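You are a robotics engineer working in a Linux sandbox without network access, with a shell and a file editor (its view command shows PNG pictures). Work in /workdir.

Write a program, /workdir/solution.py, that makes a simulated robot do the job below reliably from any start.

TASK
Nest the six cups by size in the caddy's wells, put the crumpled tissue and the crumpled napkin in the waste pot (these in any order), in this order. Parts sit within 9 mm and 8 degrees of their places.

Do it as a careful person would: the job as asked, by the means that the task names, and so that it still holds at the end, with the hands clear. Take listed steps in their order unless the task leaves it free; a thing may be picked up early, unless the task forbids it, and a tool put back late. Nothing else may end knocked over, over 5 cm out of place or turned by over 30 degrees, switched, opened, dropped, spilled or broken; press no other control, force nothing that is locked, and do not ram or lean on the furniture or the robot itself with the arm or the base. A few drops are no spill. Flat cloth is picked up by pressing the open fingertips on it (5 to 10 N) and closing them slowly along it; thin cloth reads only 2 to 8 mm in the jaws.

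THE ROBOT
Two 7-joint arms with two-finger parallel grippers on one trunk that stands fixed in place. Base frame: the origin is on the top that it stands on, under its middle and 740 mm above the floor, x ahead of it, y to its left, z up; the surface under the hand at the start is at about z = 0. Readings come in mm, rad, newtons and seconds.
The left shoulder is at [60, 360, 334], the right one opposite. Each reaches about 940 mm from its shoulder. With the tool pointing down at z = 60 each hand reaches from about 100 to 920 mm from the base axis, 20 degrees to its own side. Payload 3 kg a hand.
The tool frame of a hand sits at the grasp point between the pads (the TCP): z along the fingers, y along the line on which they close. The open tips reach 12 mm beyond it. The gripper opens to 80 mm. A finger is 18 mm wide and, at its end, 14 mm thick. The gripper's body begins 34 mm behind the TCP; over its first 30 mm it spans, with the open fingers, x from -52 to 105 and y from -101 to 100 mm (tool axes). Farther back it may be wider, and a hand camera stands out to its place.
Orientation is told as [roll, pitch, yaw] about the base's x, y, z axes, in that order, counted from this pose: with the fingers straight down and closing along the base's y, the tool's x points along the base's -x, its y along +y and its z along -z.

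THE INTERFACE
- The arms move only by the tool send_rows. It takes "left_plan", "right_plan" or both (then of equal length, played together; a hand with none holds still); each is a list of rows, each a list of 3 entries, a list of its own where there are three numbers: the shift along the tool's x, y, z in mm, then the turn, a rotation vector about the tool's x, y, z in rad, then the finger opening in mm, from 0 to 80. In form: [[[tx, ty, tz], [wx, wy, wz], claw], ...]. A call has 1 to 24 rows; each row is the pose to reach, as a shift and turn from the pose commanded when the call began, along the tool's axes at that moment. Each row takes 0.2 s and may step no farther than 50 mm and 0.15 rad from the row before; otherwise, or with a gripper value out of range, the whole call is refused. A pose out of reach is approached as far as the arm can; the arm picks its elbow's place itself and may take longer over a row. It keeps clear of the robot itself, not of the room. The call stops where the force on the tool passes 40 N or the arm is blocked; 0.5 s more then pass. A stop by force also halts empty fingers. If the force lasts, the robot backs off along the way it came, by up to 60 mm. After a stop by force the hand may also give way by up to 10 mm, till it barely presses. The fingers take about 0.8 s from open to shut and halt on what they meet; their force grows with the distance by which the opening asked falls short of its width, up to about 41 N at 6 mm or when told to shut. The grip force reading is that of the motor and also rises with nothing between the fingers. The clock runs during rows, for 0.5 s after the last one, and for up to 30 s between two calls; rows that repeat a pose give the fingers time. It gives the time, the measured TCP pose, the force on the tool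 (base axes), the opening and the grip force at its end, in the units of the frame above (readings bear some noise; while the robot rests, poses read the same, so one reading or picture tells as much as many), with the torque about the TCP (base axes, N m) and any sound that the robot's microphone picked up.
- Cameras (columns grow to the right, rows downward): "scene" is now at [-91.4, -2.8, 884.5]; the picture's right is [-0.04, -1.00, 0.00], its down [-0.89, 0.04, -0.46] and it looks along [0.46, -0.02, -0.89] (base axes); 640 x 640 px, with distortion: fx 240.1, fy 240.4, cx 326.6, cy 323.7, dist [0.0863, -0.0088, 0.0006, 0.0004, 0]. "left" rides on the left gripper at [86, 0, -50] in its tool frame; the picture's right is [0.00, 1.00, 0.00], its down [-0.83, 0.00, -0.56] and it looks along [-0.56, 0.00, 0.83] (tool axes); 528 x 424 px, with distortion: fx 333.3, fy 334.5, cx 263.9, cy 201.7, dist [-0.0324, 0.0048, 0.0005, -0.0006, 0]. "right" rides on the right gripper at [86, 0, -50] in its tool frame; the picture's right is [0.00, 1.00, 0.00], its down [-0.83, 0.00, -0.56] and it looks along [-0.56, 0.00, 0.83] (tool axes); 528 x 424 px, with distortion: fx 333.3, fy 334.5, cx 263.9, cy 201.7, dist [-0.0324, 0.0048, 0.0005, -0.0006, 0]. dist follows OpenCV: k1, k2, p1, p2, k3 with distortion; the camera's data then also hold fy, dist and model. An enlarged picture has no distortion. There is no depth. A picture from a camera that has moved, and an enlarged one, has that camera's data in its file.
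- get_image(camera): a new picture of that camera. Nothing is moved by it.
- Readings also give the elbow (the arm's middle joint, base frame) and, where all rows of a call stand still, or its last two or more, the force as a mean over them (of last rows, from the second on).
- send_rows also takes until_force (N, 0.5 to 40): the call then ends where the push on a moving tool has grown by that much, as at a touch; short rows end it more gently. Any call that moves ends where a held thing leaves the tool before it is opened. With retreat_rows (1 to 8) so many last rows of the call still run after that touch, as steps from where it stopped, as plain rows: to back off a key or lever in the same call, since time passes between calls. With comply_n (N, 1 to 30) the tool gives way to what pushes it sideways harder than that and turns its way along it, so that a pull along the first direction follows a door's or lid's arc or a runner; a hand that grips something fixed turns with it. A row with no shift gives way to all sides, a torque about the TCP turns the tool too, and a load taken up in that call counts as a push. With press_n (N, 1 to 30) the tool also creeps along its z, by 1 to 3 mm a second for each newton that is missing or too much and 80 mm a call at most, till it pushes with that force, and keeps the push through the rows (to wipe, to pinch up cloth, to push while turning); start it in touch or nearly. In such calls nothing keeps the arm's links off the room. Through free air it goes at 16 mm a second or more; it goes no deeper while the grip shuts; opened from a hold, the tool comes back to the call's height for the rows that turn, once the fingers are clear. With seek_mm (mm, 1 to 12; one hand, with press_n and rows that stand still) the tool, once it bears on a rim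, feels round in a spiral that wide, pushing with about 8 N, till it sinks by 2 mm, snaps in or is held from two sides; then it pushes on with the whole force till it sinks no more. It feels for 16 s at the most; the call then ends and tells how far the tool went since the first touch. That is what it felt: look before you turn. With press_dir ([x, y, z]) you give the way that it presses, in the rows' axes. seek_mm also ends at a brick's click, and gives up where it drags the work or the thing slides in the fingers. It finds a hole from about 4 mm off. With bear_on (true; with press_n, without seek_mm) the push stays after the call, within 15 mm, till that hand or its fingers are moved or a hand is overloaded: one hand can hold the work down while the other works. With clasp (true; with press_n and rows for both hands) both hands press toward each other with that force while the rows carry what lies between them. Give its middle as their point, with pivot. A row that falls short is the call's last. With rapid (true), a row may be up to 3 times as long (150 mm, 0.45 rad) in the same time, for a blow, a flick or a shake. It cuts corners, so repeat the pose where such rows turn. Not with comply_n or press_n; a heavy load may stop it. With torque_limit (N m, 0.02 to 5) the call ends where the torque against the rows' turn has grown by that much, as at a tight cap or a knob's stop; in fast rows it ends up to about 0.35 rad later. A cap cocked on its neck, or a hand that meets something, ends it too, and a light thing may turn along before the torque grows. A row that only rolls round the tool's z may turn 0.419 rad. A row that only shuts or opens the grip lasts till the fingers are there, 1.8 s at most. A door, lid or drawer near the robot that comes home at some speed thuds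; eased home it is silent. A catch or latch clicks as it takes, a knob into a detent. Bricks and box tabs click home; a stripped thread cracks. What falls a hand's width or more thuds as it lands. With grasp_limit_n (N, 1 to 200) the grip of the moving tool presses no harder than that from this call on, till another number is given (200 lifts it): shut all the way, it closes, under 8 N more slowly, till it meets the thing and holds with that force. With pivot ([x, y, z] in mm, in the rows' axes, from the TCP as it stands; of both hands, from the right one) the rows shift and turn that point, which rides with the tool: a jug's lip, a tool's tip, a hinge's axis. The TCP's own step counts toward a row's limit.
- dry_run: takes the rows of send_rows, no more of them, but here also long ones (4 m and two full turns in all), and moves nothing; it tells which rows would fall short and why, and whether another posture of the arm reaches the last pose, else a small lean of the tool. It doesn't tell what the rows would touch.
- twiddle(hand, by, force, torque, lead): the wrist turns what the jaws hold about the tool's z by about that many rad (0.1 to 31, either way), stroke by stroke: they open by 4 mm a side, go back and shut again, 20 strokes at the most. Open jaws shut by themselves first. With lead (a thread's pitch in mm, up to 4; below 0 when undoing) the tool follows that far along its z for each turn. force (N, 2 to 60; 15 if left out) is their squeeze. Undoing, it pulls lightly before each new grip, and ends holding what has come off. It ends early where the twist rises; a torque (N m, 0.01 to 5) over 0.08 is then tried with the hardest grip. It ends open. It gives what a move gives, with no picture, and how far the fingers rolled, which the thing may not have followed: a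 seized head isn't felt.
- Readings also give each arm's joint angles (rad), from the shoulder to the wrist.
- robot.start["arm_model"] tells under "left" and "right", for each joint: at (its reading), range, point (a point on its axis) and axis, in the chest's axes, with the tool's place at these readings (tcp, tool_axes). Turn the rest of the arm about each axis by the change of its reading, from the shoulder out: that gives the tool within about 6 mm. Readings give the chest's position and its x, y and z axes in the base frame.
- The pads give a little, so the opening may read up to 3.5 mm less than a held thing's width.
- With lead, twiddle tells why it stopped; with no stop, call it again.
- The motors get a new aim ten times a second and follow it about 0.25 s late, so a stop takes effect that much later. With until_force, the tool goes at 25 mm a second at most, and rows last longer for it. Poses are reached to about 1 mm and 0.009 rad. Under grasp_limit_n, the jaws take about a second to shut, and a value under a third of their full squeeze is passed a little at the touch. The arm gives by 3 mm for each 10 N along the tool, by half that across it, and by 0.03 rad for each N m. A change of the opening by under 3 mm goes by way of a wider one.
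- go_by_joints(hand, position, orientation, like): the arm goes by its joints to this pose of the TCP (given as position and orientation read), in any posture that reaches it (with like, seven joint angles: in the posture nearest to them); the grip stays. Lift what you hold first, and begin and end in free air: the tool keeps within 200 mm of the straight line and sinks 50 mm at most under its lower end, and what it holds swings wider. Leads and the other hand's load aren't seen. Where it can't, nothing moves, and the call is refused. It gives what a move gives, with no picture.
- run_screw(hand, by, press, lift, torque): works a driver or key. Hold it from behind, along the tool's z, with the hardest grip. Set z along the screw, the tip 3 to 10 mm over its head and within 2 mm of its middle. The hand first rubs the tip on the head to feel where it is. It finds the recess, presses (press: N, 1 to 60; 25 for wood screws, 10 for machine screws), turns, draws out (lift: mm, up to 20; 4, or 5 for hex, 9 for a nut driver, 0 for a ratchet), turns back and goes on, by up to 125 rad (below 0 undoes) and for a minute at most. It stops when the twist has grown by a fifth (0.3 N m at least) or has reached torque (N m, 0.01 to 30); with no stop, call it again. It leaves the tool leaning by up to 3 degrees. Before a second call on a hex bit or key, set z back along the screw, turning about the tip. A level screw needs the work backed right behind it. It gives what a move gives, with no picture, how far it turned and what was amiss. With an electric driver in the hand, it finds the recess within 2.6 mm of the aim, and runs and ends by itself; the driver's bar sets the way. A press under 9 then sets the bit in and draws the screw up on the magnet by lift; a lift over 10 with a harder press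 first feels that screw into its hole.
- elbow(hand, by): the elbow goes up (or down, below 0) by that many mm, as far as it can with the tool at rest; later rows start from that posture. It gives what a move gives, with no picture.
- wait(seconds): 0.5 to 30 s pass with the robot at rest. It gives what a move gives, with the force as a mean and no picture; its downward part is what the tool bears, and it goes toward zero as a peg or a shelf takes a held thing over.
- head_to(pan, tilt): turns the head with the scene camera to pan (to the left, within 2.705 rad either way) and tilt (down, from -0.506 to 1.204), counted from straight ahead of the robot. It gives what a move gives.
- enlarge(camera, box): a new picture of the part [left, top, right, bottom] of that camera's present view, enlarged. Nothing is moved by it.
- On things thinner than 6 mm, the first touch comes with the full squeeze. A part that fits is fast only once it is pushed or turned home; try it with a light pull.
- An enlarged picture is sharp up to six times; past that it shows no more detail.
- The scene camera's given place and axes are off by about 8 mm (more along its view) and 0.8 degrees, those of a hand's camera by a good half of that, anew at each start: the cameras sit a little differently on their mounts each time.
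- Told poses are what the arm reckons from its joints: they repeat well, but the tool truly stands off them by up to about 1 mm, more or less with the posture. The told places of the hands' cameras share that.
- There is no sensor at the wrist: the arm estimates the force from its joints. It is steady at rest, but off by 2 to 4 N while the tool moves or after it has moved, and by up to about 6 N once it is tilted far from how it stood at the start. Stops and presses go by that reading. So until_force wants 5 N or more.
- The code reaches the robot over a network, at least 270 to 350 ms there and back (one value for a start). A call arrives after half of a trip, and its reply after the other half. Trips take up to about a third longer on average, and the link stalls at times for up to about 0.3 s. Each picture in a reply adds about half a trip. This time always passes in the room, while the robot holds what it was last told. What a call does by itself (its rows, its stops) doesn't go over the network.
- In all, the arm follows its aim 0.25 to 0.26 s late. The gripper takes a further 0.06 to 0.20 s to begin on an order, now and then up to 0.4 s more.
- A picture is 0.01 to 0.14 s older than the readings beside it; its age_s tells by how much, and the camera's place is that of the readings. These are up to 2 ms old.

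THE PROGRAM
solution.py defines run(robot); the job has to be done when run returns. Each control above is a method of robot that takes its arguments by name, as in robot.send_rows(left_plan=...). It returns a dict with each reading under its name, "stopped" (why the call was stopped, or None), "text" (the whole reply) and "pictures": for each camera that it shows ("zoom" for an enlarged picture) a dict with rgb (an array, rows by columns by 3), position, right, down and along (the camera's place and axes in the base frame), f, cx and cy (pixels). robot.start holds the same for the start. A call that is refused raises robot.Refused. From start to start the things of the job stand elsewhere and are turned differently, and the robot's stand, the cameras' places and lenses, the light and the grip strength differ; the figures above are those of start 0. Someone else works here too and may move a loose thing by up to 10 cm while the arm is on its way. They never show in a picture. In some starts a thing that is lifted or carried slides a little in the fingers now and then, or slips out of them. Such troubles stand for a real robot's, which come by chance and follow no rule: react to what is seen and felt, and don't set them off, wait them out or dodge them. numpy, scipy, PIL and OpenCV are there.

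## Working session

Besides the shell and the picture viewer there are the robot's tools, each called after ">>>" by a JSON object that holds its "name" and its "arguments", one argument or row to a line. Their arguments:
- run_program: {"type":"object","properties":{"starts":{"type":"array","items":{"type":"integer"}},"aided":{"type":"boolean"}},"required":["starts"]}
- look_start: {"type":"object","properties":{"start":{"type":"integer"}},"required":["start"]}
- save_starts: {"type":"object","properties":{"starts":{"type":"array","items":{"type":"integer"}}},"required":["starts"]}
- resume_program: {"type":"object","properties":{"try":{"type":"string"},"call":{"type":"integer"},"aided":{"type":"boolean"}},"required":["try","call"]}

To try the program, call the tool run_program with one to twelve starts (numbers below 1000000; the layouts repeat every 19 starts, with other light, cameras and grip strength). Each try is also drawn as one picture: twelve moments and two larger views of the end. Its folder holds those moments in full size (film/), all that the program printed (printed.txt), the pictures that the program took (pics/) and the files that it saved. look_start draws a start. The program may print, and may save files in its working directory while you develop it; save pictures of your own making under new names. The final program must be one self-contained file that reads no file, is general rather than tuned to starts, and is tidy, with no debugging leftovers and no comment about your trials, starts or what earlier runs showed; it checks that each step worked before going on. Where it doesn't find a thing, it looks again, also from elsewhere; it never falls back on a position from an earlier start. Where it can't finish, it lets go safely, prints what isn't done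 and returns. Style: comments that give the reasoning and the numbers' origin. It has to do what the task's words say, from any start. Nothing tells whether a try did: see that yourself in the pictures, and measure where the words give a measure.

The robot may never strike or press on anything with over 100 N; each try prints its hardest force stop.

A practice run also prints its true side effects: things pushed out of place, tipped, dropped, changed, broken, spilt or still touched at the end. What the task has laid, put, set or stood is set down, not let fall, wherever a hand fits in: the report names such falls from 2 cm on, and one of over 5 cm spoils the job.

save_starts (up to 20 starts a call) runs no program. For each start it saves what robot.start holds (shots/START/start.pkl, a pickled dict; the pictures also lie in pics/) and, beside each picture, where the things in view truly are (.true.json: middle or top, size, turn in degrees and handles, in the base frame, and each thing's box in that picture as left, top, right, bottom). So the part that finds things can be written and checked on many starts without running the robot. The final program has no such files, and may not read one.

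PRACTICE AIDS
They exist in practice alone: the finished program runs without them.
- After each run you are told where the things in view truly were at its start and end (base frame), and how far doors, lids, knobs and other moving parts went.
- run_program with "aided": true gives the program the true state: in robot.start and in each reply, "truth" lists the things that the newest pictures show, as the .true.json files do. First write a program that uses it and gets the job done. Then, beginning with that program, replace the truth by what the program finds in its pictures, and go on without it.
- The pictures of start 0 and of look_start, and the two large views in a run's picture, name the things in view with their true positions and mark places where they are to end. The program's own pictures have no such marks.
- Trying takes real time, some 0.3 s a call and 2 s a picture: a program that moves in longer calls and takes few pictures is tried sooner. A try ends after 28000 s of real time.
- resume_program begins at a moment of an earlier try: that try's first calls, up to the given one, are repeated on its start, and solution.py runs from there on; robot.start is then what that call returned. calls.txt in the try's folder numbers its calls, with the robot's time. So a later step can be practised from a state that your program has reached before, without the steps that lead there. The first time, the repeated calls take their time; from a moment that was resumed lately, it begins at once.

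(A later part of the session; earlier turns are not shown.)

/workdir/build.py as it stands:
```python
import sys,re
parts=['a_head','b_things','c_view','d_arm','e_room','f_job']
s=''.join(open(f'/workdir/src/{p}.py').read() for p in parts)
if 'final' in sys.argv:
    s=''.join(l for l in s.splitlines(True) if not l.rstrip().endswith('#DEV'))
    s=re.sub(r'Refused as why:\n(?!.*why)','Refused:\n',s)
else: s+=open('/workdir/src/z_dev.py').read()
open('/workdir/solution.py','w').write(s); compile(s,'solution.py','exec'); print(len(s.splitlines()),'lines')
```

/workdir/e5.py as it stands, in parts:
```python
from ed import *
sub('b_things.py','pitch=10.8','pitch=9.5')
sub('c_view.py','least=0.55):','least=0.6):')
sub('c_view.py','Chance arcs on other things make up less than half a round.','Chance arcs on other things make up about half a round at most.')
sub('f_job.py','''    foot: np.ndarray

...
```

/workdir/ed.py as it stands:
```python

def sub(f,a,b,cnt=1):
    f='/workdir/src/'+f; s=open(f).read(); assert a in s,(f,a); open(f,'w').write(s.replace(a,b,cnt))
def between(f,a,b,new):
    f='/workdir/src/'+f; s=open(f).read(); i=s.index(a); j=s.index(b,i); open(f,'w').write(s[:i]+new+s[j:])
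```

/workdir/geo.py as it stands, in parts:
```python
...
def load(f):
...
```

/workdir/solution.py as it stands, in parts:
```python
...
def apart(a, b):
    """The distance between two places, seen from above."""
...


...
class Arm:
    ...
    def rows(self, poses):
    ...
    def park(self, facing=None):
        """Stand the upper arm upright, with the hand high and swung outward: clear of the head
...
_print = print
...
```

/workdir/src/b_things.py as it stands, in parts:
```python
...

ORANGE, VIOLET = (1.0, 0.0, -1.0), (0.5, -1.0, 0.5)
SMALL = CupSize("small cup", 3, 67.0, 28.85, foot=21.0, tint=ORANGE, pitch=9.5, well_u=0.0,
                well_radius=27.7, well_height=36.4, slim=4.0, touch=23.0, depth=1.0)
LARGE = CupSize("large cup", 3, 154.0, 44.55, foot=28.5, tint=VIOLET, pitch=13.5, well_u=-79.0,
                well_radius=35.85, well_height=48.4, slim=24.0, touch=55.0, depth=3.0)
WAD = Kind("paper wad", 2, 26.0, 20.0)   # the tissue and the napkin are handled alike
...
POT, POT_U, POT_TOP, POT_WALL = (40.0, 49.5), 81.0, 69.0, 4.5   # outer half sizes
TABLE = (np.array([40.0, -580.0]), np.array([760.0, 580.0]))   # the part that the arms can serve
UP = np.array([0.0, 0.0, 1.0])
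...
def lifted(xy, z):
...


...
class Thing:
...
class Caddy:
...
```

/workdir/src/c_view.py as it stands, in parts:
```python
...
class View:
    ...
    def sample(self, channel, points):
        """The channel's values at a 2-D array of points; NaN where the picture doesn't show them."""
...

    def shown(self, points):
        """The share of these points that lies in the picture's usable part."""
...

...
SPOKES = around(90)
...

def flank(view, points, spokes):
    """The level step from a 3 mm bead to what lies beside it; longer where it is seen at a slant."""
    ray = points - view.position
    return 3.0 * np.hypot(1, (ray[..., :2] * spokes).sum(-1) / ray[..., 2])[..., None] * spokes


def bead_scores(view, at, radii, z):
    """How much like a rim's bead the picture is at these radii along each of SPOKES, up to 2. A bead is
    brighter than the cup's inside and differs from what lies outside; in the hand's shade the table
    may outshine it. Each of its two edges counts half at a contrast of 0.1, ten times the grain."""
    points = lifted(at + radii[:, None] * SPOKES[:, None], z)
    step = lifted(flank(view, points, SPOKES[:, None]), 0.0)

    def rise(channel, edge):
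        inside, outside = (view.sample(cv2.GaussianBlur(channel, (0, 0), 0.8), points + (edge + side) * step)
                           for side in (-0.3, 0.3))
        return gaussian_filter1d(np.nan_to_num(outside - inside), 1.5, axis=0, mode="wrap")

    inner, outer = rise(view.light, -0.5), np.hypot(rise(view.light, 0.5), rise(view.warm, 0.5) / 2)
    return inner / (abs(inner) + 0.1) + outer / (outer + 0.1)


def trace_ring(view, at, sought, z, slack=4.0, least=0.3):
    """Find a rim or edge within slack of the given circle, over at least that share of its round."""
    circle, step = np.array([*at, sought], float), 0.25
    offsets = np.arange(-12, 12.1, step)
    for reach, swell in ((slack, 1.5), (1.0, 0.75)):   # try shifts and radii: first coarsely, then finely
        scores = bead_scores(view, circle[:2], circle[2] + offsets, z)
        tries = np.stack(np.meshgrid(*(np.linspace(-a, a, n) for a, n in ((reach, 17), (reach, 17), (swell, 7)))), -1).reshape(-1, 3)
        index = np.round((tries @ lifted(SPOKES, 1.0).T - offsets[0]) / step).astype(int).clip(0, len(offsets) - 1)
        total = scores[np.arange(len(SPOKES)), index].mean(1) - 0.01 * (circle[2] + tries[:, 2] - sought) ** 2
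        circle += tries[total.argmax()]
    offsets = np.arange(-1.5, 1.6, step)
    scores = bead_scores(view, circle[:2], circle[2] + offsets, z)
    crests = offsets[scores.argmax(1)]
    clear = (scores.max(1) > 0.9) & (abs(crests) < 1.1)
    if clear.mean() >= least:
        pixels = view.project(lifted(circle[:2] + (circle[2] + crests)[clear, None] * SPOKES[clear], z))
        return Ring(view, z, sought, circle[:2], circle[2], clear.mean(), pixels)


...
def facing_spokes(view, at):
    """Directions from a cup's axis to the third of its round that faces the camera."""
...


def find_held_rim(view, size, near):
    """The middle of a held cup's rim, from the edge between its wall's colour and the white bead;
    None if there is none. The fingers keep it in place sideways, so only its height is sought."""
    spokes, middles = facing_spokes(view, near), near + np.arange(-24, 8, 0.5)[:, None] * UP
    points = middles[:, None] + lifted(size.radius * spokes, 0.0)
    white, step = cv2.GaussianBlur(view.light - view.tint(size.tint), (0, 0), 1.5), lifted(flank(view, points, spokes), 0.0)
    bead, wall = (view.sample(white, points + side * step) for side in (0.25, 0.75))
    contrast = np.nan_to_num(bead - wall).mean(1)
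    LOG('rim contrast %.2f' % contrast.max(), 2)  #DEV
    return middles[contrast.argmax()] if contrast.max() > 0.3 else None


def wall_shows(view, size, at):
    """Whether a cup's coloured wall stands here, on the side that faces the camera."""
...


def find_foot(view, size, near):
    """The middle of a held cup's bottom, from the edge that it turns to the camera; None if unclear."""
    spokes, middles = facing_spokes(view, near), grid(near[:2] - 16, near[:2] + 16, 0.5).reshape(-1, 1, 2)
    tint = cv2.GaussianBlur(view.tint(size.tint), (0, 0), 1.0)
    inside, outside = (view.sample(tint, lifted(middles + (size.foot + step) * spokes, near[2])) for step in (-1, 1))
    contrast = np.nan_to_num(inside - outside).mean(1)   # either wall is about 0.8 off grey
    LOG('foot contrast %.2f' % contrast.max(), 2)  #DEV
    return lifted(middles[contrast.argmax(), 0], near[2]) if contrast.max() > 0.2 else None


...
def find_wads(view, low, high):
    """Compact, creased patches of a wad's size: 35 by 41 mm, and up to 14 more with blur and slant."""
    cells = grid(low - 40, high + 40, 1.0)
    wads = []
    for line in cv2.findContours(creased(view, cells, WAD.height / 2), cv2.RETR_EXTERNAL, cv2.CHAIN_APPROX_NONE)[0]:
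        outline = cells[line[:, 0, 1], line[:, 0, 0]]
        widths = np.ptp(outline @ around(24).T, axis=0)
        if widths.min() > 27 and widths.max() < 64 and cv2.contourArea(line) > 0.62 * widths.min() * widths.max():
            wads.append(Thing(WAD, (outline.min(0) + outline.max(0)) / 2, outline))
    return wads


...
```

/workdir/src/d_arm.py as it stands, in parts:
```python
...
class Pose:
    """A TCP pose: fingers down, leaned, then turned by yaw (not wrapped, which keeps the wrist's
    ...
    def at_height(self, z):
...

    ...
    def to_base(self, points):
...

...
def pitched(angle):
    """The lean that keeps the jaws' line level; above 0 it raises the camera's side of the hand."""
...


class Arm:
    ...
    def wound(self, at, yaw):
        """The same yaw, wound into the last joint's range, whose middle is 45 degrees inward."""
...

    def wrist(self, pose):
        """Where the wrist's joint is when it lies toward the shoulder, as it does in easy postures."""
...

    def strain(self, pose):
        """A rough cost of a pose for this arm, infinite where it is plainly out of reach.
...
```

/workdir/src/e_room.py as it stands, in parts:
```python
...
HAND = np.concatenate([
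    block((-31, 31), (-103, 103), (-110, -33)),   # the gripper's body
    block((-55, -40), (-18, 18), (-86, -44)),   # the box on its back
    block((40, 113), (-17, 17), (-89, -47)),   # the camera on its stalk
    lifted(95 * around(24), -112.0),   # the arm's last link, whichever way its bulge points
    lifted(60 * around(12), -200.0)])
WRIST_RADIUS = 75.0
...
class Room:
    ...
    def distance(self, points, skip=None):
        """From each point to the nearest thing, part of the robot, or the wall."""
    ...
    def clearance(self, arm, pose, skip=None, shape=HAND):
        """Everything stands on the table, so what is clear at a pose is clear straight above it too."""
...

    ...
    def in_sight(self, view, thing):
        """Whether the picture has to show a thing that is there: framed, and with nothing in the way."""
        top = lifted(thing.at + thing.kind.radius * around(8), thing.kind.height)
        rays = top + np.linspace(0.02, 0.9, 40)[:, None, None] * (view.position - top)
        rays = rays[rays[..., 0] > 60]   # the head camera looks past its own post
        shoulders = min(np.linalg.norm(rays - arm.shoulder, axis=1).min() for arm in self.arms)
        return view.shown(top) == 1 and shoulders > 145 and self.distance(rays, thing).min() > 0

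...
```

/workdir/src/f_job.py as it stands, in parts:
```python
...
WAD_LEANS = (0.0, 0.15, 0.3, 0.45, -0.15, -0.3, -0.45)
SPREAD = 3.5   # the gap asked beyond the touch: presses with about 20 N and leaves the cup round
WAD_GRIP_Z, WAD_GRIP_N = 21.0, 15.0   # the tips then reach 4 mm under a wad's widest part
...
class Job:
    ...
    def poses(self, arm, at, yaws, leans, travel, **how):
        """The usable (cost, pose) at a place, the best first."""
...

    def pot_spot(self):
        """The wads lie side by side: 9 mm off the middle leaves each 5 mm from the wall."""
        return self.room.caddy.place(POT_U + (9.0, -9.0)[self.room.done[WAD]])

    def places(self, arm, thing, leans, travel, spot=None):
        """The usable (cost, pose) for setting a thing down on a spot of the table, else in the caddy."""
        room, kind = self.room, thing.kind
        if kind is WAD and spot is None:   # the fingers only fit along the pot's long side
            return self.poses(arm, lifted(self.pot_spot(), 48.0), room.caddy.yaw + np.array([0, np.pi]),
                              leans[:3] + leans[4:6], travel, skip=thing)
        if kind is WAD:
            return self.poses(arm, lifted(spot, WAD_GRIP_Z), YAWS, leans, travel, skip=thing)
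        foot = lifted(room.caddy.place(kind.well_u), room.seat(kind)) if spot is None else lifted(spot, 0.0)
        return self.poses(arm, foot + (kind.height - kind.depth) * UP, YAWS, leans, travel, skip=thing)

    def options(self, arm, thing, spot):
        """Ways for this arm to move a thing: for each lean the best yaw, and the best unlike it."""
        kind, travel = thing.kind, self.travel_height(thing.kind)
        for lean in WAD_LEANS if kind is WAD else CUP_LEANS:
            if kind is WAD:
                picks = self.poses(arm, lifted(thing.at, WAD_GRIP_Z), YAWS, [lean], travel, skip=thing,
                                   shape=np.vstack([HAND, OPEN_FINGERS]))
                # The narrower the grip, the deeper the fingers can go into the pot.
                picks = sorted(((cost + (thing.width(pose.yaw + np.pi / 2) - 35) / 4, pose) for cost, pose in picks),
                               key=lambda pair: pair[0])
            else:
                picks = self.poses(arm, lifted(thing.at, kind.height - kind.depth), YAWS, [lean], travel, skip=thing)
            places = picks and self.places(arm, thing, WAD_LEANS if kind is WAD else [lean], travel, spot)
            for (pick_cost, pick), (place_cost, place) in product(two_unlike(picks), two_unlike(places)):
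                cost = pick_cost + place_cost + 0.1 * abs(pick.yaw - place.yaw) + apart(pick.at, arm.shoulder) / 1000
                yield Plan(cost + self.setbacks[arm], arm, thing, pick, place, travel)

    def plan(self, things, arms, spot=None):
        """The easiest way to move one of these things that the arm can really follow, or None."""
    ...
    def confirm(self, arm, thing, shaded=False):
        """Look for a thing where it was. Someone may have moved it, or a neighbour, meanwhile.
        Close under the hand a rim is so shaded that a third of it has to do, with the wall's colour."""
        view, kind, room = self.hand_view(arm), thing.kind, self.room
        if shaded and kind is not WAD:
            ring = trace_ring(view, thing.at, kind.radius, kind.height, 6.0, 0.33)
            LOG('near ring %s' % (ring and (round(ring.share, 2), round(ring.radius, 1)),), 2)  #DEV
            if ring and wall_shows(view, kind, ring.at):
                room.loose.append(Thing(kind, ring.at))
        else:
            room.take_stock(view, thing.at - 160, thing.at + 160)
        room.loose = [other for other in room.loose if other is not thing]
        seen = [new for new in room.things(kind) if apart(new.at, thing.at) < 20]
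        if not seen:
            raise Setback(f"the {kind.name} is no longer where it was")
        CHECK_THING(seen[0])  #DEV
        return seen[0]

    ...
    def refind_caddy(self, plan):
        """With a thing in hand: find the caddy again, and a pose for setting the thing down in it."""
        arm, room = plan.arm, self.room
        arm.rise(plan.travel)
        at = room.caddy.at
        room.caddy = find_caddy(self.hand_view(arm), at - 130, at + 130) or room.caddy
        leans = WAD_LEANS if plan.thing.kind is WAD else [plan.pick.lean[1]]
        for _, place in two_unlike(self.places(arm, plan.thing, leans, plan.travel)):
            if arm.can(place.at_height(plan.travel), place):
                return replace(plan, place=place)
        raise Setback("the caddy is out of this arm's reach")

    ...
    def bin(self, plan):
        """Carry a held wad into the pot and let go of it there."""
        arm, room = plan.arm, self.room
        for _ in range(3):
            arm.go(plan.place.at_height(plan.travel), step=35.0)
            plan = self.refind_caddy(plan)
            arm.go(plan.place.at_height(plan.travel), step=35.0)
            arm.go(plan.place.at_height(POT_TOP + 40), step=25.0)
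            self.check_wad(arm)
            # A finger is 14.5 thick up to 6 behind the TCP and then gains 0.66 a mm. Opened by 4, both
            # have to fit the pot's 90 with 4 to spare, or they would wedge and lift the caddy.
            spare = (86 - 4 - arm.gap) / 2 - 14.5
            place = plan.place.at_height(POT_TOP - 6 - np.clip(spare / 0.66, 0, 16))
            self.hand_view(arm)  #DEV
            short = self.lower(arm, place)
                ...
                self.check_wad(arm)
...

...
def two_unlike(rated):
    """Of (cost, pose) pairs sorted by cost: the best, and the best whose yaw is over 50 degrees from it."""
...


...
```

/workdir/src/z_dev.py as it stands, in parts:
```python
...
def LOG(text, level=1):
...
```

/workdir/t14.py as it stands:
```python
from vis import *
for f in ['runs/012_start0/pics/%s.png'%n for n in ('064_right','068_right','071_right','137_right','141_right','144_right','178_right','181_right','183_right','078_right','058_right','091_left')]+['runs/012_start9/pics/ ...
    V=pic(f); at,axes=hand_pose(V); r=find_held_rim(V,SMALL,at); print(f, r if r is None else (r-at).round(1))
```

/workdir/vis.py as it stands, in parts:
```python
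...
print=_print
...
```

View /workdir/m.png

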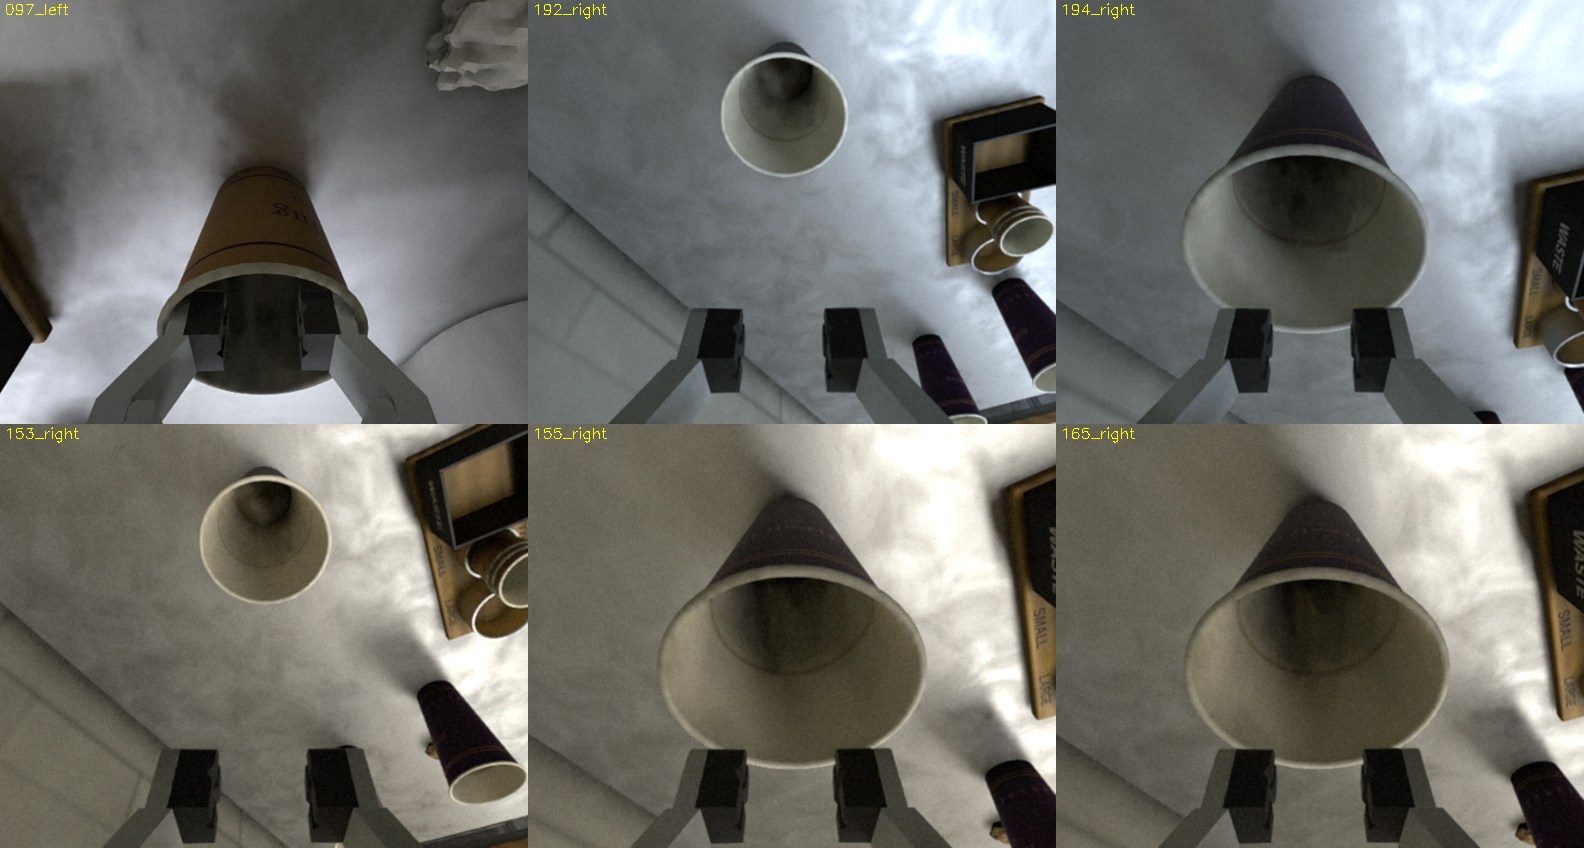

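```bash
cd /workdir; cat > e6.py <<'EOF'
from ed import *
between('c_view.py','def flank','def trace_ring','''def flank(view, points, spokes):
    """The level step across a 3 mm bead; longer where it is seen at a slant."""
    ray = points - view.position
    return 3.0 * np.hypot(1, (ray[..., :2] * spokes).sum(-1) / ray[..., 2])[..., None] * spokes


def bead_scores(view, spokes, middles, radii):
    """How much like a rim's bead the picture is, up to 2, for each spoke and each circle. A bead is
    brighter than the cup's inside and differs from what lies outside; in the hand's shade the table
    may outshine it. Each of its two edges counts half at a contrast of 0.1, ten times the grain."""
    points = middles + lifted(np.reshape(radii, (-1, 1)) * spokes[:, None], 0.0)
    step = lifted(flank(view, points, spokes[:, None]), 0.0)

    def rise(channel, edge):
        inside, outside = (view.sample(cv2.GaussianBlur(channel, (0, 0), 0.8), points + (edge + side) * step)
                           for side in (-0.3, 0.3))
        return gaussian_filter1d(np.nan_to_num(outside - inside), 1.5, axis=0)

    inner, outer = rise(view.light, -0.5), np.hypot(rise(view.light, 0.5), rise(view.warm, 0.5) / 2)
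    return inner / (abs(inner) + 0.1) + outer / (outer + 0.1)


''')
sub('c_view.py','bead_scores(view, circle[:2], circle[2] + offsets, z)','bead_scores(view, SPOKES, lifted(circle[:2], z), circle[2] + offsets)',2)
between('c_view.py','def find_held_rim','def find_foot','''def find_held_rim(view, size, near):
    """The middle of a held cup's rim; None if there is none. The fingers keep it in place
    sideways, so only its height is sought."""
    middles = near + np.arange(-24, 8, 0.5)[:, None] * UP
    scores = gaussian_filter1d(bead_scores(view, facing_spokes(view, near), middles, size.radius).mean(0), 1.0)
    LOG('rim contrast %.2f' % scores.max(), 2)  #DEV
    return middles[scores.argmax()] if scores.max() > 1.0 else None


''')
sub('c_view.py','np.nan_to_num(inside - outside).mean(1)   # either wall is about 0.8 off grey','np.nan_to_num(inside - outside).mean(1)   # about 0.4 at either cup')
sub('c_view.py','contrast.max() > 0.2 else','contrast.max() > 0.12 else')
sub('b_things.py','ORANGE, VIOLET = (1.0, 0.0, -1.0), (0.5, -1.0, 0.5)','ORANGE, DARK = (1.0, 0.0, -1.0), (0.0, -1.0, 0.0)')
sub('b_things.py','tint=VIOLET','tint=DARK')
sub('f_job.py','kind.height, 6.0, 0.33)','kind.height, 6.0, 0.45)')
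sub('f_job.py','if ring and wall_shows(view, kind, ring.at):','if ring:')
sub('f_job.py',"Close under the hand a rim is so shaded that a third of it has to do, with the wall's colour.","Close under the hand a rim is shaded and partly hidden, so less of it has to do.")
EOF
python3 e6.py; python3 t14.py | paste - - | cut -c1-100; python3 build.py
```

```text
   rim contrast 1.62	runs/012_start0/pics/064_right.png [0.  0.  0.5]
   rim contrast 1.73	runs/012_start0/pics/068_right.png [0.  0.  0.5]
   rim contrast 1.72	runs/012_start0/pics/071_right.png [0. 0. 0.]
   rim contrast 1.71	runs/012_start0/pics/137_right.png [0.  0.  1.5]
   rim contrast 1.68	runs/012_start0/pics/141_right.png [0. 0. 1.]
   rim contrast 1.67	runs/012_start0/pics/144_right.png [0. 0. 1.]
   rim contrast 1.69	runs/012_start0/pics/178_right.png [ 0.  0. -1.]
   rim contrast 1.66	runs/012_start0/pics/181_right.png [ 0.  0. -1.]
   rim contrast 1.67	runs/012_start0/pics/183_right.png [ 0.   0.  -1.5]
   rim contrast 0.51	runs/012_start0/pics/078_right.png None
   rim contrast 0.72	runs/012_start0/pics/058_right.png None
   rim contrast 0.96	runs/012_start0/pics/091_left.png None
   rim contrast 1.67	runs/012_start9/pics/078_right.png [0.  0.  0.5]
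   rim contrast 1.65	runs/012_start9/pics/082_right.png [0. 0. 0.]
   rim contrast 1.65	runs/012_start9/pics/084_right.png [0. 0. 0.]
   rim contrast 1.60	runs/012_start9/pics/090_right.png [0. 0. 0.]
   rim contrast 1.69	runs/012_start9/pics/092_right.png [0. 0. 0.]
1308 lines
```

```bash
cd /workdir; sed -i 's/scores.max() > 1.0 else None/scores.max() > 1.2 else None   # a rim scores 1.6/' src/c_view.py; python3 build.py
```

```text
1308 lines
```

>>> {"name": "run_program", "arguments": {
  "starts": [0,9],
  "aided": true
}}

```text
start 0: the program crashed; ended at 254 s after 128 calls; force stops 0; side effects: none; picture: runs/015_start0/film.png
truly, at the start (base frame, mm): cup caddy middle [268.0, 17.0, 35.0], turned -105.0 degrees; small used cup middle [232.0, -232.0, 34.0], turned 120.0 degrees; small used cup middle [483.0, 203.0, 34.0], turned -9.0 degrees; small used cup middle [417.0, -82.0, 34.0], turned -69.0 degrees; large used cup middle [273.0, 249.0, 78.0], turned 168.0 degrees; large used cup middle [445.0, 329.0, 78.0], turned 38.0 degrees; large used cup middle [427.0, -258.0, 78.0], turned -11.0 degrees; crumpled tissue middle [282.0, -323.0, 14.0], turned 74.0 degrees; waste pot top [247.0, -61.0, 14.0], turned -105.0 degrees; crumpled napkin middle [263.0, 416.0, 12.0], turned -51.0 degrees
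truly, at the end (base frame, mm): cup caddy middle [268.0, 17.0, 35.0], turned -105.0 degrees; small used cup middle [266.0, 17.0, 48.0], turned 116.0 degrees; small used cup middle [266.0, 17.0, 57.0], turned -118.0 degrees; small used cup middle [266.0, 17.0, 68.0], turned -89.0 degrees; large used cup middle [273.0, 249.0, 78.0], turned 168.0 degrees; large used cup middle [445.0, 329.0, 78.0], turned 38.0 degrees; large used cup middle [427.0, -258.0, 78.0], turned -11.0 degrees; crumpled tissue middle [282.0, -323.0, 14.0], turned 74.0 degrees; waste pot top [247.0, -61.0, 14.0], turned -105.0 degrees
Setback: the small cup is no longer where it was.
Traceback (most recent call last):
  File "solution.py", line 1263, in run
    Job(robot).work()
    ~~~~~~~~~~~~~~~^^
  File "solution.py", line 1244, in work
    self.one_round(kinds[0])
    ~~~~~~~~~~~~~~^^^^^^^^^^
  File "solution.py", line 1220, in one_round
    self.survey({SMALL, LARGE, kind})
    ~~~~~~~~~~~^^^^^^^^^^^^^^^^^^^^^^
  File "solution.py", line 902, in survey
    self.room.take_stock(self.find_caddy(), *TABLE)
    ~~~~~~~~~~~~~~~~~~~~^^^^^^^^^^^^^^^^^^^^^^^^^^^
  File "solution.py", line 761, in take_stock
    self.note(view, WAD, [wad for wad in find_wads(view, low, high)
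    ~~~~~~~~~^^^^^^^^^^^^^^^^^^^^^^^^^^^^^^^^^^^^^^^^^^^^^^^^^^^^^^
  File "solution.py", line 739, in note
    if all(apart(old.at, new.at) > 30 for new in seen) and not self.in_sight(view, old)]
                                                               ~~~~~~~~~~~~~^^^^^^^^^^^
  File "solution.py", line 733, in in_sight
    shoulders = min(np.linalg.norm(rays - arm.shoulder, axis=1).min() for arm in self.arms)
  File "solution.py", line 733, in <genexpr>
    shoulders = min(np.linalg.norm(rays - arm.shoulder, axis=1).min() for arm in self.arms)
                    ~~~~~~~~~~~~~~~~~~~~~~~~~~~~~~~~~~~~~~~~~~~~~~~^^
ValueError: zero-size array to reduction operation minimum which has no identity

start 9: the program ran to its end; ended at 1108 s after 548 calls; force stops 0; side effects: none; picture: runs/015_start9/film.png
truly, at the start (base frame, mm): cup caddy middle [227.0, -39.0, 35.0], turned -94.0 degrees; small used cup middle [246.0, -251.0, 34.0], turned 82.0 degrees; small used cup middle [599.0, 18.0, 34.0], turned -10.0 degrees; small used cup middle [395.0, -7.0, 34.0], turned -177.0 degrees; large used cup middle [331.0, 190.0, 78.0], turned 168.0 degrees; large used cup middle [516.0, 264.0, 78.0], turned 152.0 degrees; large used cup middle [417.0, -206.0, 78.0], turned -99.0 degrees; crumpled tissue middle [378.0, -348.0, 14.0], turned 72.0 degrees; waste pot top [222.0, -119.0, 14.0], turned -94.0 degrees; crumpled napkin middle [366.0, 322.0, 12.0], turned 118.0 degrees
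truly, at the end (base frame, mm): cup caddy middle [227.0, -39.0, 35.0], turned -94.0 degrees; small used cup middle [226.0, -37.0, 57.0], turned 78.0 degrees; small used cup middle [226.0, -37.0, 67.0], turned -14.0 degrees; small used cup middle [226.0, -37.0, 48.0], turned 168.0 degrees; large used cup middle [233.0, 39.0, 105.0], turned 169.0 degrees; large used cup middle [233.0, 39.0, 119.0], turned 151.0 degrees; large used cup middle [233.0, 39.0, 92.0], turned -67.0 degrees; crumpled tissue middle [437.0, 0.0, 14.0], turned -7.0 degrees; waste pot top [222.0, -119.0, 14.0], turned -94.0 degrees; crumpled napkin middle [366.0, 322.0, 12.0], turned 118.0 degrees
Setback: the paper wad is no longer where it was.
small cups in the caddy: 3 of 3
large cups in the caddy: 3 of 3
paper wads in the caddy: 0 of 2
```

```bash
cd /workdir; grep "survey" runs/015_start0/log.txt | tail -2| cut -c1-200; grep -v "score\|short r\|short l\|rim contrast" runs/015_start9/log.txt | awk '/plan.*large/{f=1} f' | cut -c1-190 | sed -n 1,84p | grep -v "survey"
```

```text
 160.0 #78 survey caddy [268.  16.] -105 err (([-0., -1.]), (-0.0)) l[444 330]e2 l[ 427 -258]e0 l[272 250]e1 s[483 204]e1 s[ 475 -144]e0 p[ 280 -322]e2
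 207.0 #103 survey caddy [267.  16.] -105 err (([-1., -1.]), (0.3)) l[444 330]e2 l[ 427 -258]e0 l[272 250]e1 s[ 475 -144]e0 p[ 280 -322]e2 p[  17 -544]e345
 229.0 #122 plan right large cup at [ 417. -206.] cost 0.4 pick yaw 0.00 lean 0.00 room 136 place yaw 0.52 lean 0.00 room 92 refusals 0
 237.1 #124 seen large cup [ 417.  -205.5] err [0.  0.5]
 240.3 #126 near ring ((0.72), (44.8))
 240.3 #126 seen large cup [ 417.4 -205.8] err [0.4 0.2]
 250.3 #130 spread gap 53.9 bias 0.0
 252.4 #132 hold slid 0.0 gap 53.9
 252.4 #132 foot contrast 0.49
 252.4 #132    foot moved [-1.   0.5  0. ]
 252.4 #132    true: mid err [-0.2  0.2 -1. ] tilt 0 (seen 0.4) foot z err 0.0
 258.4 #135 hold slid -0.5 gap 53.9
 258.4 #135    true: mid err [ 0.1  0.4 -0.7] tilt 1 (seen 0.3) foot z err 0.3
 258.4 #135 mouth (([232.2,  39.9]), ([-1.1,  0.2]), (-0.5), (0.6))
 261.2 #137 hold slid -1.0 gap 53.9
 261.2 #137    true: mid err [-0.3 -0.2 -0.3] tilt 1 (seen 0.3) foot z err 0.7
 261.2 #137 mouth (([234.1,  40.4]), ([1.9, 0.5]), (0.5), (0.5))
 265.9 #139 seated short 1.4
 269.6 #142 stack [0.  1.2 0. ]
 274.4 #147 plan right large cup at [331. 190.] cost 0.6 pick yaw 0.52 lean 0.00 room 43 place yaw 0.52 lean 0.00 room 42 refusals 0
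 283.7 #149 seen large cup [331.4 190.5] err [0.4 0.5]
 287.1 #151 near ring ((0.73), (45.0))
 287.1 #151 seen large cup [332.2 190.4] err [1.1 0.4]
 297.1 #155 spread gap 53.9 bias -1.5
 299.2 #157 hold slid -0.5 gap 53.9
 299.2 #157 foot contrast 0.61
 299.2 #157    foot moved [-2.5 -0.5  0. ]
 299.2 #157    true: mid err [ 0.6  1.2 -0.8] tilt 0 (seen 0.9) foot z err 0.2
 304.9 #160 hold slid 0.0 gap 53.9
 304.9 #160    true: mid err [ 0.4  0.9 -0.9] tilt 1 (seen 0.6) foot z err 0.1
 304.9 #160 mouth (([233.3,  40.7]), ([-1.2,  1. ]), (0.25), (0.5))
 306.4 #162 hold slid 0.0 gap 53.9
 306.4 #162 mouth (([233.5,  40.9]), ([0.2, 0.2]), (0.5), (0.56))
 315.1 #164 seated short 1.4
 318.8 #167 stack [-0.6  1.5  1.5]
 323.0 #172 plan left large cup at [515. 264.] cost 0.7 pick yaw -2.36 lean 0.00 room 110 place yaw -2.36 lean 0.00 room 42 refusals 0
 334.2 #175 seen large cup [516.4 263.4] err [ 0.4 -0.6]
 337.5 #177 near ring ((0.72), (44.3))
 337.5 #177 seen large cup [516.4 263.9] err [ 0.4 -0.1]
 347.5 #181 spread gap 54.4 bias -0.5
 349.7 #183 hold slid 0.0 gap 54.4
 349.7 #183 foot contrast 0.55
 349.7 #183    foot moved [0.5 0.  0. ]
 349.7 #183    true: mid err [ 0.1  0.  -0.8] tilt 0 (seen 0.2) foot z err 0.2
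 356.3 #186 hold slid -0.5 gap 54.4
 356.3 #186    true: mid err [ 0.4  0.2 -0.7] tilt 0 (seen 0.2) foot z err 0.3
 356.3 #186 mouth (([233.5,  39.7]), ([-1.,  0.]), (0.25), (0.52))
 357.9 #188 hold slid -1.0 gap 54.4
 357.9 #188    true: mid err [-0.   0.3 -0.8] tilt 0 (seen 0.3) foot z err 0.2
 357.9 #188 mouth (([233.7,  39.9]), ([0.1, 0.2]), (0.25), (0.51))
 366.7 #190 seated short 4.5
 370.3 #193 stack [-0.8 -1.   0. ]
 376.2 #198 plan right paper wad at [ 378. -345.] cost 4.1 pick yaw 0.00 lean 0.30 room 43 place yaw 0.00 lean 0.00 room 49 refusals 0
 384.7 #200 seen paper wad [ 377.5 -348. ] err [-0.5  0. ]
 384.7 #201 plan right paper wad at [ 378. -348.] cost 2.0 pick yaw 1.05 lean 0.30 room 43 place yaw 1.05 lean 0.00 room 54 refusals 0
 392.1 #204 seen paper wad [ 379.5 -347. ] err [1.5 1. ]
 399.1 #207 wad gap 32.6
 419.0 #218 plan right paper wad at [444.   6.] cost 2.6 pick yaw 0.79 lean 0.00 room 54 place yaw 1.05 lean 0.00 room 54 refusals 0
 428.8 #220 seen paper wad [442.5   5. ] err [-0.5 -1. ]
 428.8 #221 plan right paper wad at [442.   5.] cost 1.4 pick yaw 1.05 lean 0.00 room 54 place yaw 1.05 lean 0.00 room 54 refusals 0
 435.8 #224 seen paper wad [443.    5.5] err [ 0.  -0.5]
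 442.0 #227 wad gap 32.3
 460.5 #238 plan right paper wad at [520. -79.] cost 3.1 pick yaw 0.79 lean 0.00 room 54 place yaw 1.05 lean 0.00 room 54 refusals 0
 471.0 #240 seen paper wad [519.  -81.5] err [-1.  -1.5]
 471.0 #241 plan right paper wad at [519. -82.] cost 1.6 pick yaw 1.05 lean 0.00 room 54 place yaw 1.05 lean 0.00 room 54 refusals 0
 477.5 #244 seen paper wad [521. -80.] err [1. 0.]
 483.9 #247 wad gap 32.5
 501.9 #258 plan right paper wad at [440.   1.] cost 2.6 pick yaw 0.79 lean 0.00 room 54 place yaw 1.05 lean 0.00 room 54 refusals 0
 512.0 #260 seen paper wad [438.5  -1. ] err [-0.5 -1. ]
 512.0 #261 plan right paper wad at [438.  -1.] cost 1.3 pick yaw 1.05 lean 0.00 room 54 place yaw 1.05 lean 0.00 room 54 refusals 0
 518.3 #264 seen paper wad [439.5  -0.5] err [ 0.5 -0.5]
 524.9 #267 wad gap 32.5
 543.7 #278 plan right paper wad at [520. -80.] cost 3.3 pick yaw 0.79 lean 0.00 room 54 place yaw 1.05 lean 0.00 room 54 refusals 0
 554.5 #280 seen paper wad [519.5 -80.5] err [ 0.5 -0.5]
 554.5 #281 plan right paper wad at [520. -80.] cost 1.8 pick yaw 1.05 lean 0.00 room 54 place yaw 1.05 lean 0.00 room 54 refusals 0
 560.8 #284 seen paper wad [520.  -79.5] err [1.  0.5]
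 567.4 #287 wad gap 32.5
 585.7 #298 plan right paper wad at [440.  -1.] cost 2.6 pick yaw 0.79 lean 0.00 room 54 place yaw 1.05 lean 0.00 room 54 refusals 0
```

```bash
cd /workdir; grep "dry" runs/015_start9/log.txt | head -3 | cut -c1-250; cat > t17.py <<'EOF'
from vis import *
import pickle
from src.lay import LAY
class R: 
    start=pickle.load(open('shots/9/start.pkl','rb'))
job=Job(R()); room=job.room; room.done[SMALL]=room.done[LARGE]=3
room.caddy=Caddy(np.array([227.,-39]),np.radians(-94))
for done in (0,1):
  room.done[WAD]=done
  for arm in job.arms:
    for turn in (0,np.pi):
      for lean in (0,.15,.3,.45,-.15,-.3,-.45):
        at=lifted(job.pot_spot(),48.); p=Pose(at,arm.wound(at,room.caddy.yaw+turn),pitched(lean))
        d=room.distance(p.to_base(HAND)); w=room.distance(arm.wrist(p)[None])[0]-WRIST_RADIUS
        if d.min()>-3: print(done,arm.name,round(turn),lean,'hand %.0f at %s wrist %.0f strain %.1f'%(d.min(),HAND[d.argmin()].round(),w,max(arm.strain(p),arm.strain(p.at_height(250)))))
print(str(LAY)[:600])
EOF
python3 t17.py
```

```text
0 left 0 0.15 hand 3 at [ 69.  -6. -47.] wrist 27 strain 0.0
0 left 0 0.3 hand 5 at [-19. -44. -33.] wrist 55 strain 0.0
0 left 0 0.45 hand 1 at [-19. -44. -33.] wrist 83 strain 0.0
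0 left 3 0 hand 5 at [-55.   6. -44.] wrist -0 strain 1.3
0 left 3 -0.15 hand 8 at [ 31. -44. -33.] wrist 27 strain 1.3
0 left 3 -0.3 hand 5 at [ 19. -44. -33.] wrist 55 strain 1.3
0 left 3 -0.45 hand 1 at [ 19. -44. -33.] wrist 83 strain 1.3
0 right 0 0.15 hand 3 at [ 69.  -6. -47.] wrist 28 strain inf
0 right 0 0.3 hand 5 at [-19. -44. -33.] wrist 6 strain inf
0 right 0 0.45 hand 1 at [-19. -44. -33.] wrist -11 strain inf
0 right 3 0 hand 5 at [-55.   6. -44.] wrist 54 strain 3.2
0 right 3 -0.15 hand 8 at [ 31. -44. -33.] wrist 28 strain inf
0 right 3 -0.3 hand 5 at [ 19. -44. -33.] wrist 6 strain inf
0 right 3 -0.45 hand 1 at [ 19. -44. -33.] wrist -11 strain inf
1 left 0 0.15 hand 0 at [113.  -6. -47.] wrist 15 strain 0.0
1 left 0 0.3 hand 1 at [-31. -44. -33.] wrist 41 strain 0.0
1 left 3 -0.15 hand -2 at [-55.  -6. -44.] wrist 15 strain inf
1 left 3 -0.3 hand 1 at [ 31. -44. -33.] wrist 41 strain inf
1 right 0 0.15 hand 0 at [113.  -6. -47.] wrist 43 strain inf
1 right 0 0.3 hand 1 at [-31. -44. -33.] wrist 21 strain inf
1 right 3 -0.15 hand -2 at [-55.  -6. -44.] wrist 43 strain 3.4
1 right 3 -0.3 hand 1 at [ 31. -44. -33.] wrist 21 strain inf
[[('caddy', 268.0, 17.0, -105.0), ('small', 232.0, -232.0, 120.0), ('small', 483.0, 203.0, -9.0), ('small', 417.0, -82.0, -69.0), ('large', 273.0, 249.0, 168.0), ('large', 445.0, 329.0, 38.0), ('large', 427.0, -258.0, -11.0), ('tissue', 282.0, -323.0, 74.0), ('waste', 247.0, -61.0, -105.0), ('napkin', 263.0, 416.0, -51.0)], [('caddy', 325.0, -100.0, -90.0), ('small', 167.0, -220.0, 20.0), ('small', 591.0, -97.0, 71.0), ('small', 444.0, -240.0, -76.0), ('large', 163.0, 124.0, -160.0), ('large', 533.0, 105.0, 142.0), ('large', 340.0, -310.0, -84.0), ('tissue', 310.0, -413.0, 25.0), ('waste', 325
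```

```bash
cd /workdir; cat > e7.py <<'EOF'
from ed import *
between('f_job.py','    def pot_spot','        if kind is WAD:\n            return self.poses(arm, lifted(spot','''    def pot_places(self, arm, travel):
        """The jaws only fit along the pot's long side, and the stacks beside it want the hand leaned
        away. The first wad goes to the far wall, the second beside it, onto its shoulder."""
        u, lowest = ((10.0, 48.0), (-8.0, 57.0))[self.room.done[WAD]]
        at, yaw = self.room.caddy.place(POT_U + u), self.room.caddy.yaw
        rated = [(cost + (z - lowest) / 2.5, pose) for z in (lowest, lowest + 5, 64.0) for turn in (0, 1)
                 for cost, pose in self.poses(arm, lifted(at, z), [yaw + turn * np.pi], (-1) ** turn * POT_LEANS, travel)]
        return sorted(rated, key=lambda pair: pair[0])

    def places(self, arm, thing, leans, travel, spot=None):
        """The usable (cost, pose) for setting a thing down on a spot of the table, else in the caddy."""
        room, kind = self.room, thing.kind
        if kind is WAD and spot is None:
            return self.pot_places(arm, travel)
''')
sub('f_job.py','SPREAD = 3.5','POT_LEANS = np.array([0.0, 0.1, 0.2, 0.3, 0.4])\nSPREAD = 3.5')
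sub('f_job.py','place = plan.place.at_height(POT_TOP - 6 - np.clip(spare / 0.66, 0, 16))','place = plan.place.at_height(max(plan.place.at[2], POT_TOP - 6 - max(spare, 0) / 0.66))')
sub('f_job.py',"self.places(arm, thing, WAD_LEANS if kind is WAD else [lean], travel, spot)","self.places(arm, thing, [lean], travel, spot)")
sub('f_job.py',"""        leans = WAD_LEANS if plan.thing.kind is WAD else [plan.pick.lean[1]]
        for _, place in two_unlike(self.places(arm, plan.thing, leans, plan.travel)):""","""        for _, place in two_unlike(self.places(arm, plan.thing, [plan.pick.lean[1]], plan.travel)):""")
sub('e_room.py','''        rays = rays[rays[..., 0] > 60]   # the head camera looks past its own post
        shoulders = min(np.linalg.norm(rays - arm.shoulder, axis=1).min() for arm in self.arms)
        return view.shown(top) == 1 and shoulders > 145 and self.distance(rays, thing).min() > 0''','''        rays = rays[rays[..., 0] > 60]   # the head camera looks past its own post
        return (view.shown(top) == 1 and (self.distance(rays, thing) > 0).all()
                and all((np.linalg.norm(rays - arm.shoulder, axis=1) > 145).all() for arm in self.arms))''')
sub('c_view.py','''        if widths.min() > 27 and widths.max() < 64 and cv2.contourArea(line) > 0.62 * widths.min() * widths.max():
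            wads.append(Thing(WAD, (outline.min(0) + outline.max(0)) / 2, outline))
    return wads''','''        if widths.min() > 27 and widths.max() < 64 and cv2.contourArea(line) > 0.62 * widths.min() * widths.max():
            wads.append(Thing(WAD, (outline.min(0) + outline.max(0)) / 2, outline))
    return [wad for wad in wads if (TABLE[0] < wad.at).all() and (wad.at < TABLE[1]).all()]''')
EOF
python3 e7.py; python3 build.py; cat > t17.py <<'EOF'
from vis import *
import pickle
from src.lay import LAY
class R: 
    start=pickle.load(open('shots/9/start.pkl','rb'))
job=Job(R()); room=job.room; room.done[SMALL]=room.done[LARGE]=3
for L,lay in enumerate(LAY):
  room.caddy=Caddy(np.array(lay[0][1:3]),np.radians(lay[0][3])); s='L%d %s'%(L,lay[0][1:])
  for done in (0,1):
    room.done[WAD]=done
    for arm in job.arms:
        r=job.pot_places(arm,250.)
        s+=' | %s '%arm.name[0]+('c%.1f z%.0f l%.1f r%.0f'%(r[0][0],r[0][1].at[2],r[0][1].lean[1],room.clearance(arm,r[0][1])) if r else '-')
  print(s)
EOF
python3 t17.py
```

```text
1312 lines
L0 (268.0, 17.0, -105.0) | l c6.7 z53 l0.2 r11 | r c7.2 z48 l-0.1 r10 | l c5.3 z57 l0.3 r10 | r c8.2 z62 l-0.2 r13
L1 (325.0, -100.0, -90.0) | l c6.7 z53 l0.2 r11 | r c8.0 z48 l-0.1 r10 | l c5.3 z57 l0.3 r10 | r c9.1 z62 l-0.2 r13
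L2 (314.0, -122.0, -94.0) | l c6.7 z53 l0.2 r11 | r c9.0 z48 l-0.1 r10 | l c5.3 z57 l0.3 r10 | r c10.1 z57 l-0.2 r9
L3 (278.0, -61.0, -103.0) | l c6.7 z53 l0.2 r11 | r c15.4 z64 l-0.0 r8 | l c5.3 z57 l0.3 r10 | r c11.2 z64 l-0.1 r11
L4 (312.0, -26.0, -114.0) | l c6.7 z53 l0.2 r11 | r c7.7 z48 l-0.1 r10 | l c5.3 z57 l0.3 r10 | r c8.7 z62 l-0.2 r13
L5 (186.0, -82.0, -176.0) | l - | r - | l - | r -
L6 (321.0, -12.0, 64.0) | l c5.7 z48 l-0.1 r10 | r c6.5 z48 l-0.1 r10 | l c6.5 z57 l0.3 r10 | r c5.3 z57 l0.3 r10
L7 (283.0, 4.0, -94.0) | l c6.7 z53 l0.2 r11 | r c6.9 z48 l-0.1 r10 | l c5.3 z57 l0.3 r10 | r c8.0 z62 l-0.2 r13
L8 (263.0, 58.0, -88.0) | l c6.7 z53 l0.2 r11 | r c5.7 z48 l-0.1 r10 | l c5.3 z57 l0.3 r10 | r c6.6 z62 l-0.2 r13
L9 (227.0, -39.0, -94.0) | l c6.7 z53 l0.2 r11 | r - | l c5.3 z57 l0.3 r10 | r c12.8 z64 l-0.0 r6
L10 (366.0, -40.0, -87.0) | l c6.7 z53 l0.2 r11 | r c5.7 z48 l-0.1 r10 | l c5.3 z57 l0.3 r10 | r c6.6 z62 l-0.2 r13
L11 (293.0, 50.0, -93.0) | l c6.7 z53 l0.2 r11 | r c5.7 z48 l-0.1 r10 | l c5.3 z57 l0.3 r10 | r c6.6 z62 l-0.2 r13
L12 (260.0, -37.0, 42.0) | l c5.7 z48 l-0.1 r10 | r c5.9 z48 l-0.1 r10 | l c6.0 z57 l0.3 r10 | r c5.3 z57 l0.3 r10
L13 (269.0, 72.0, -82.0) | l c6.7 z53 l0.2 r11 | r c5.7 z48 l-0.1 r10 | l c5.3 z57 l0.3 r10 | r c6.6 z62 l-0.2 r13
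L14 (231.0, -133.0, -36.0) | l c5.7 z48 l-0.1 r10 | r c8.0 z48 l-0.1 r10 | l c5.3 z57 l0.3 r10 | r c7.6 z57 l0.3 r10
L15 (201.0, 43.0, 22.0) | l c5.7 z48 l-0.1 r10 | r c5.7 z48 l-0.1 r10 | l c5.6 z57 l0.3 r10 | r c5.3 z57 l0.3 r10
L16 (329.0, -171.0, 27.0) | l c5.7 z48 l-0.1 r10 | r c6.1 z48 l-0.1 r10 | l c5.7 z57 l0.3 r10 | r c5.3 z57 l0.3 r10
L17 (250.0, -13.0, -90.0) | l c6.7 z53 l0.2 r11 | r c8.0 z48 l-0.1 r10 | l c5.3 z57 l0.3 r10 | r c9.1 z62 l-0.2 r13
L18 (338.0, -95.0, -92.0) | l c6.7 z53 l0.2 r11 | r c7.6 z48 l-0.1 r10 | l c5.3 z57 l0.3 r10 | r c8.7 z62 l-0.2 r13
```

```bash
cd /workdir; cat > x1.py <<'EOF'

def run(robot):
    job = Job(robot); room = job.room; room.done[SMALL]=room.done[LARGE]=3
    room.caddy=Caddy(np.array([186.,-82]),np.radians(-176))
    for arm in job.arms: arm.park()
    for arm in job.arms:
        for turn in (0, 1):
            for pitch in (0.0, 0.1, 0.25):
                out = ''
                for roll in (-0.2, -0.1, 0, 0.1, 0.2):
                    at = lifted(room.caddy.place(POT_U + 5), 56.)
                    p = Pose(at, arm.wound(at, room.caddy.yaw + turn * np.pi), np.array([roll, pitch * (-1) ** turn, 0]))
                    poses, last = [], arm.aim
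                    for goal in (p.at_height(250.), p):
                        count = 1 + int(max(apart(goal.at, last.at) / 200, abs(goal.yaw - last.yaw) / 1.4))
                        poses += [arm.between(last, goal, (i + 1) / count) for i in range(count)]; last = goal
                    t = robot.dry_run(**{f"{arm.name}_plan": arm.rows(poses)})['text']
                    _print(arm.name, 'yaw %.2f' % p.yaw, 'pitch %.2f roll %.1f' % (p.lean[1], roll), 'span %.0f hand %.0f' % (np.linalg.norm(arm.wrist(p) - arm.shoulder), room.distance(p.to_base(HAND)).min()), 'OK' if 'fall short' not in t else '%d %s' % (len(poses), t[:330]))
EOF
cat > xb.sh <<'EOF'
#!/bin/bash
python3 build.py; cat $1 >> solution.py
EOF
chmod +x xb.sh; ./xb.sh x1.py
```

```text
1312 lines
```

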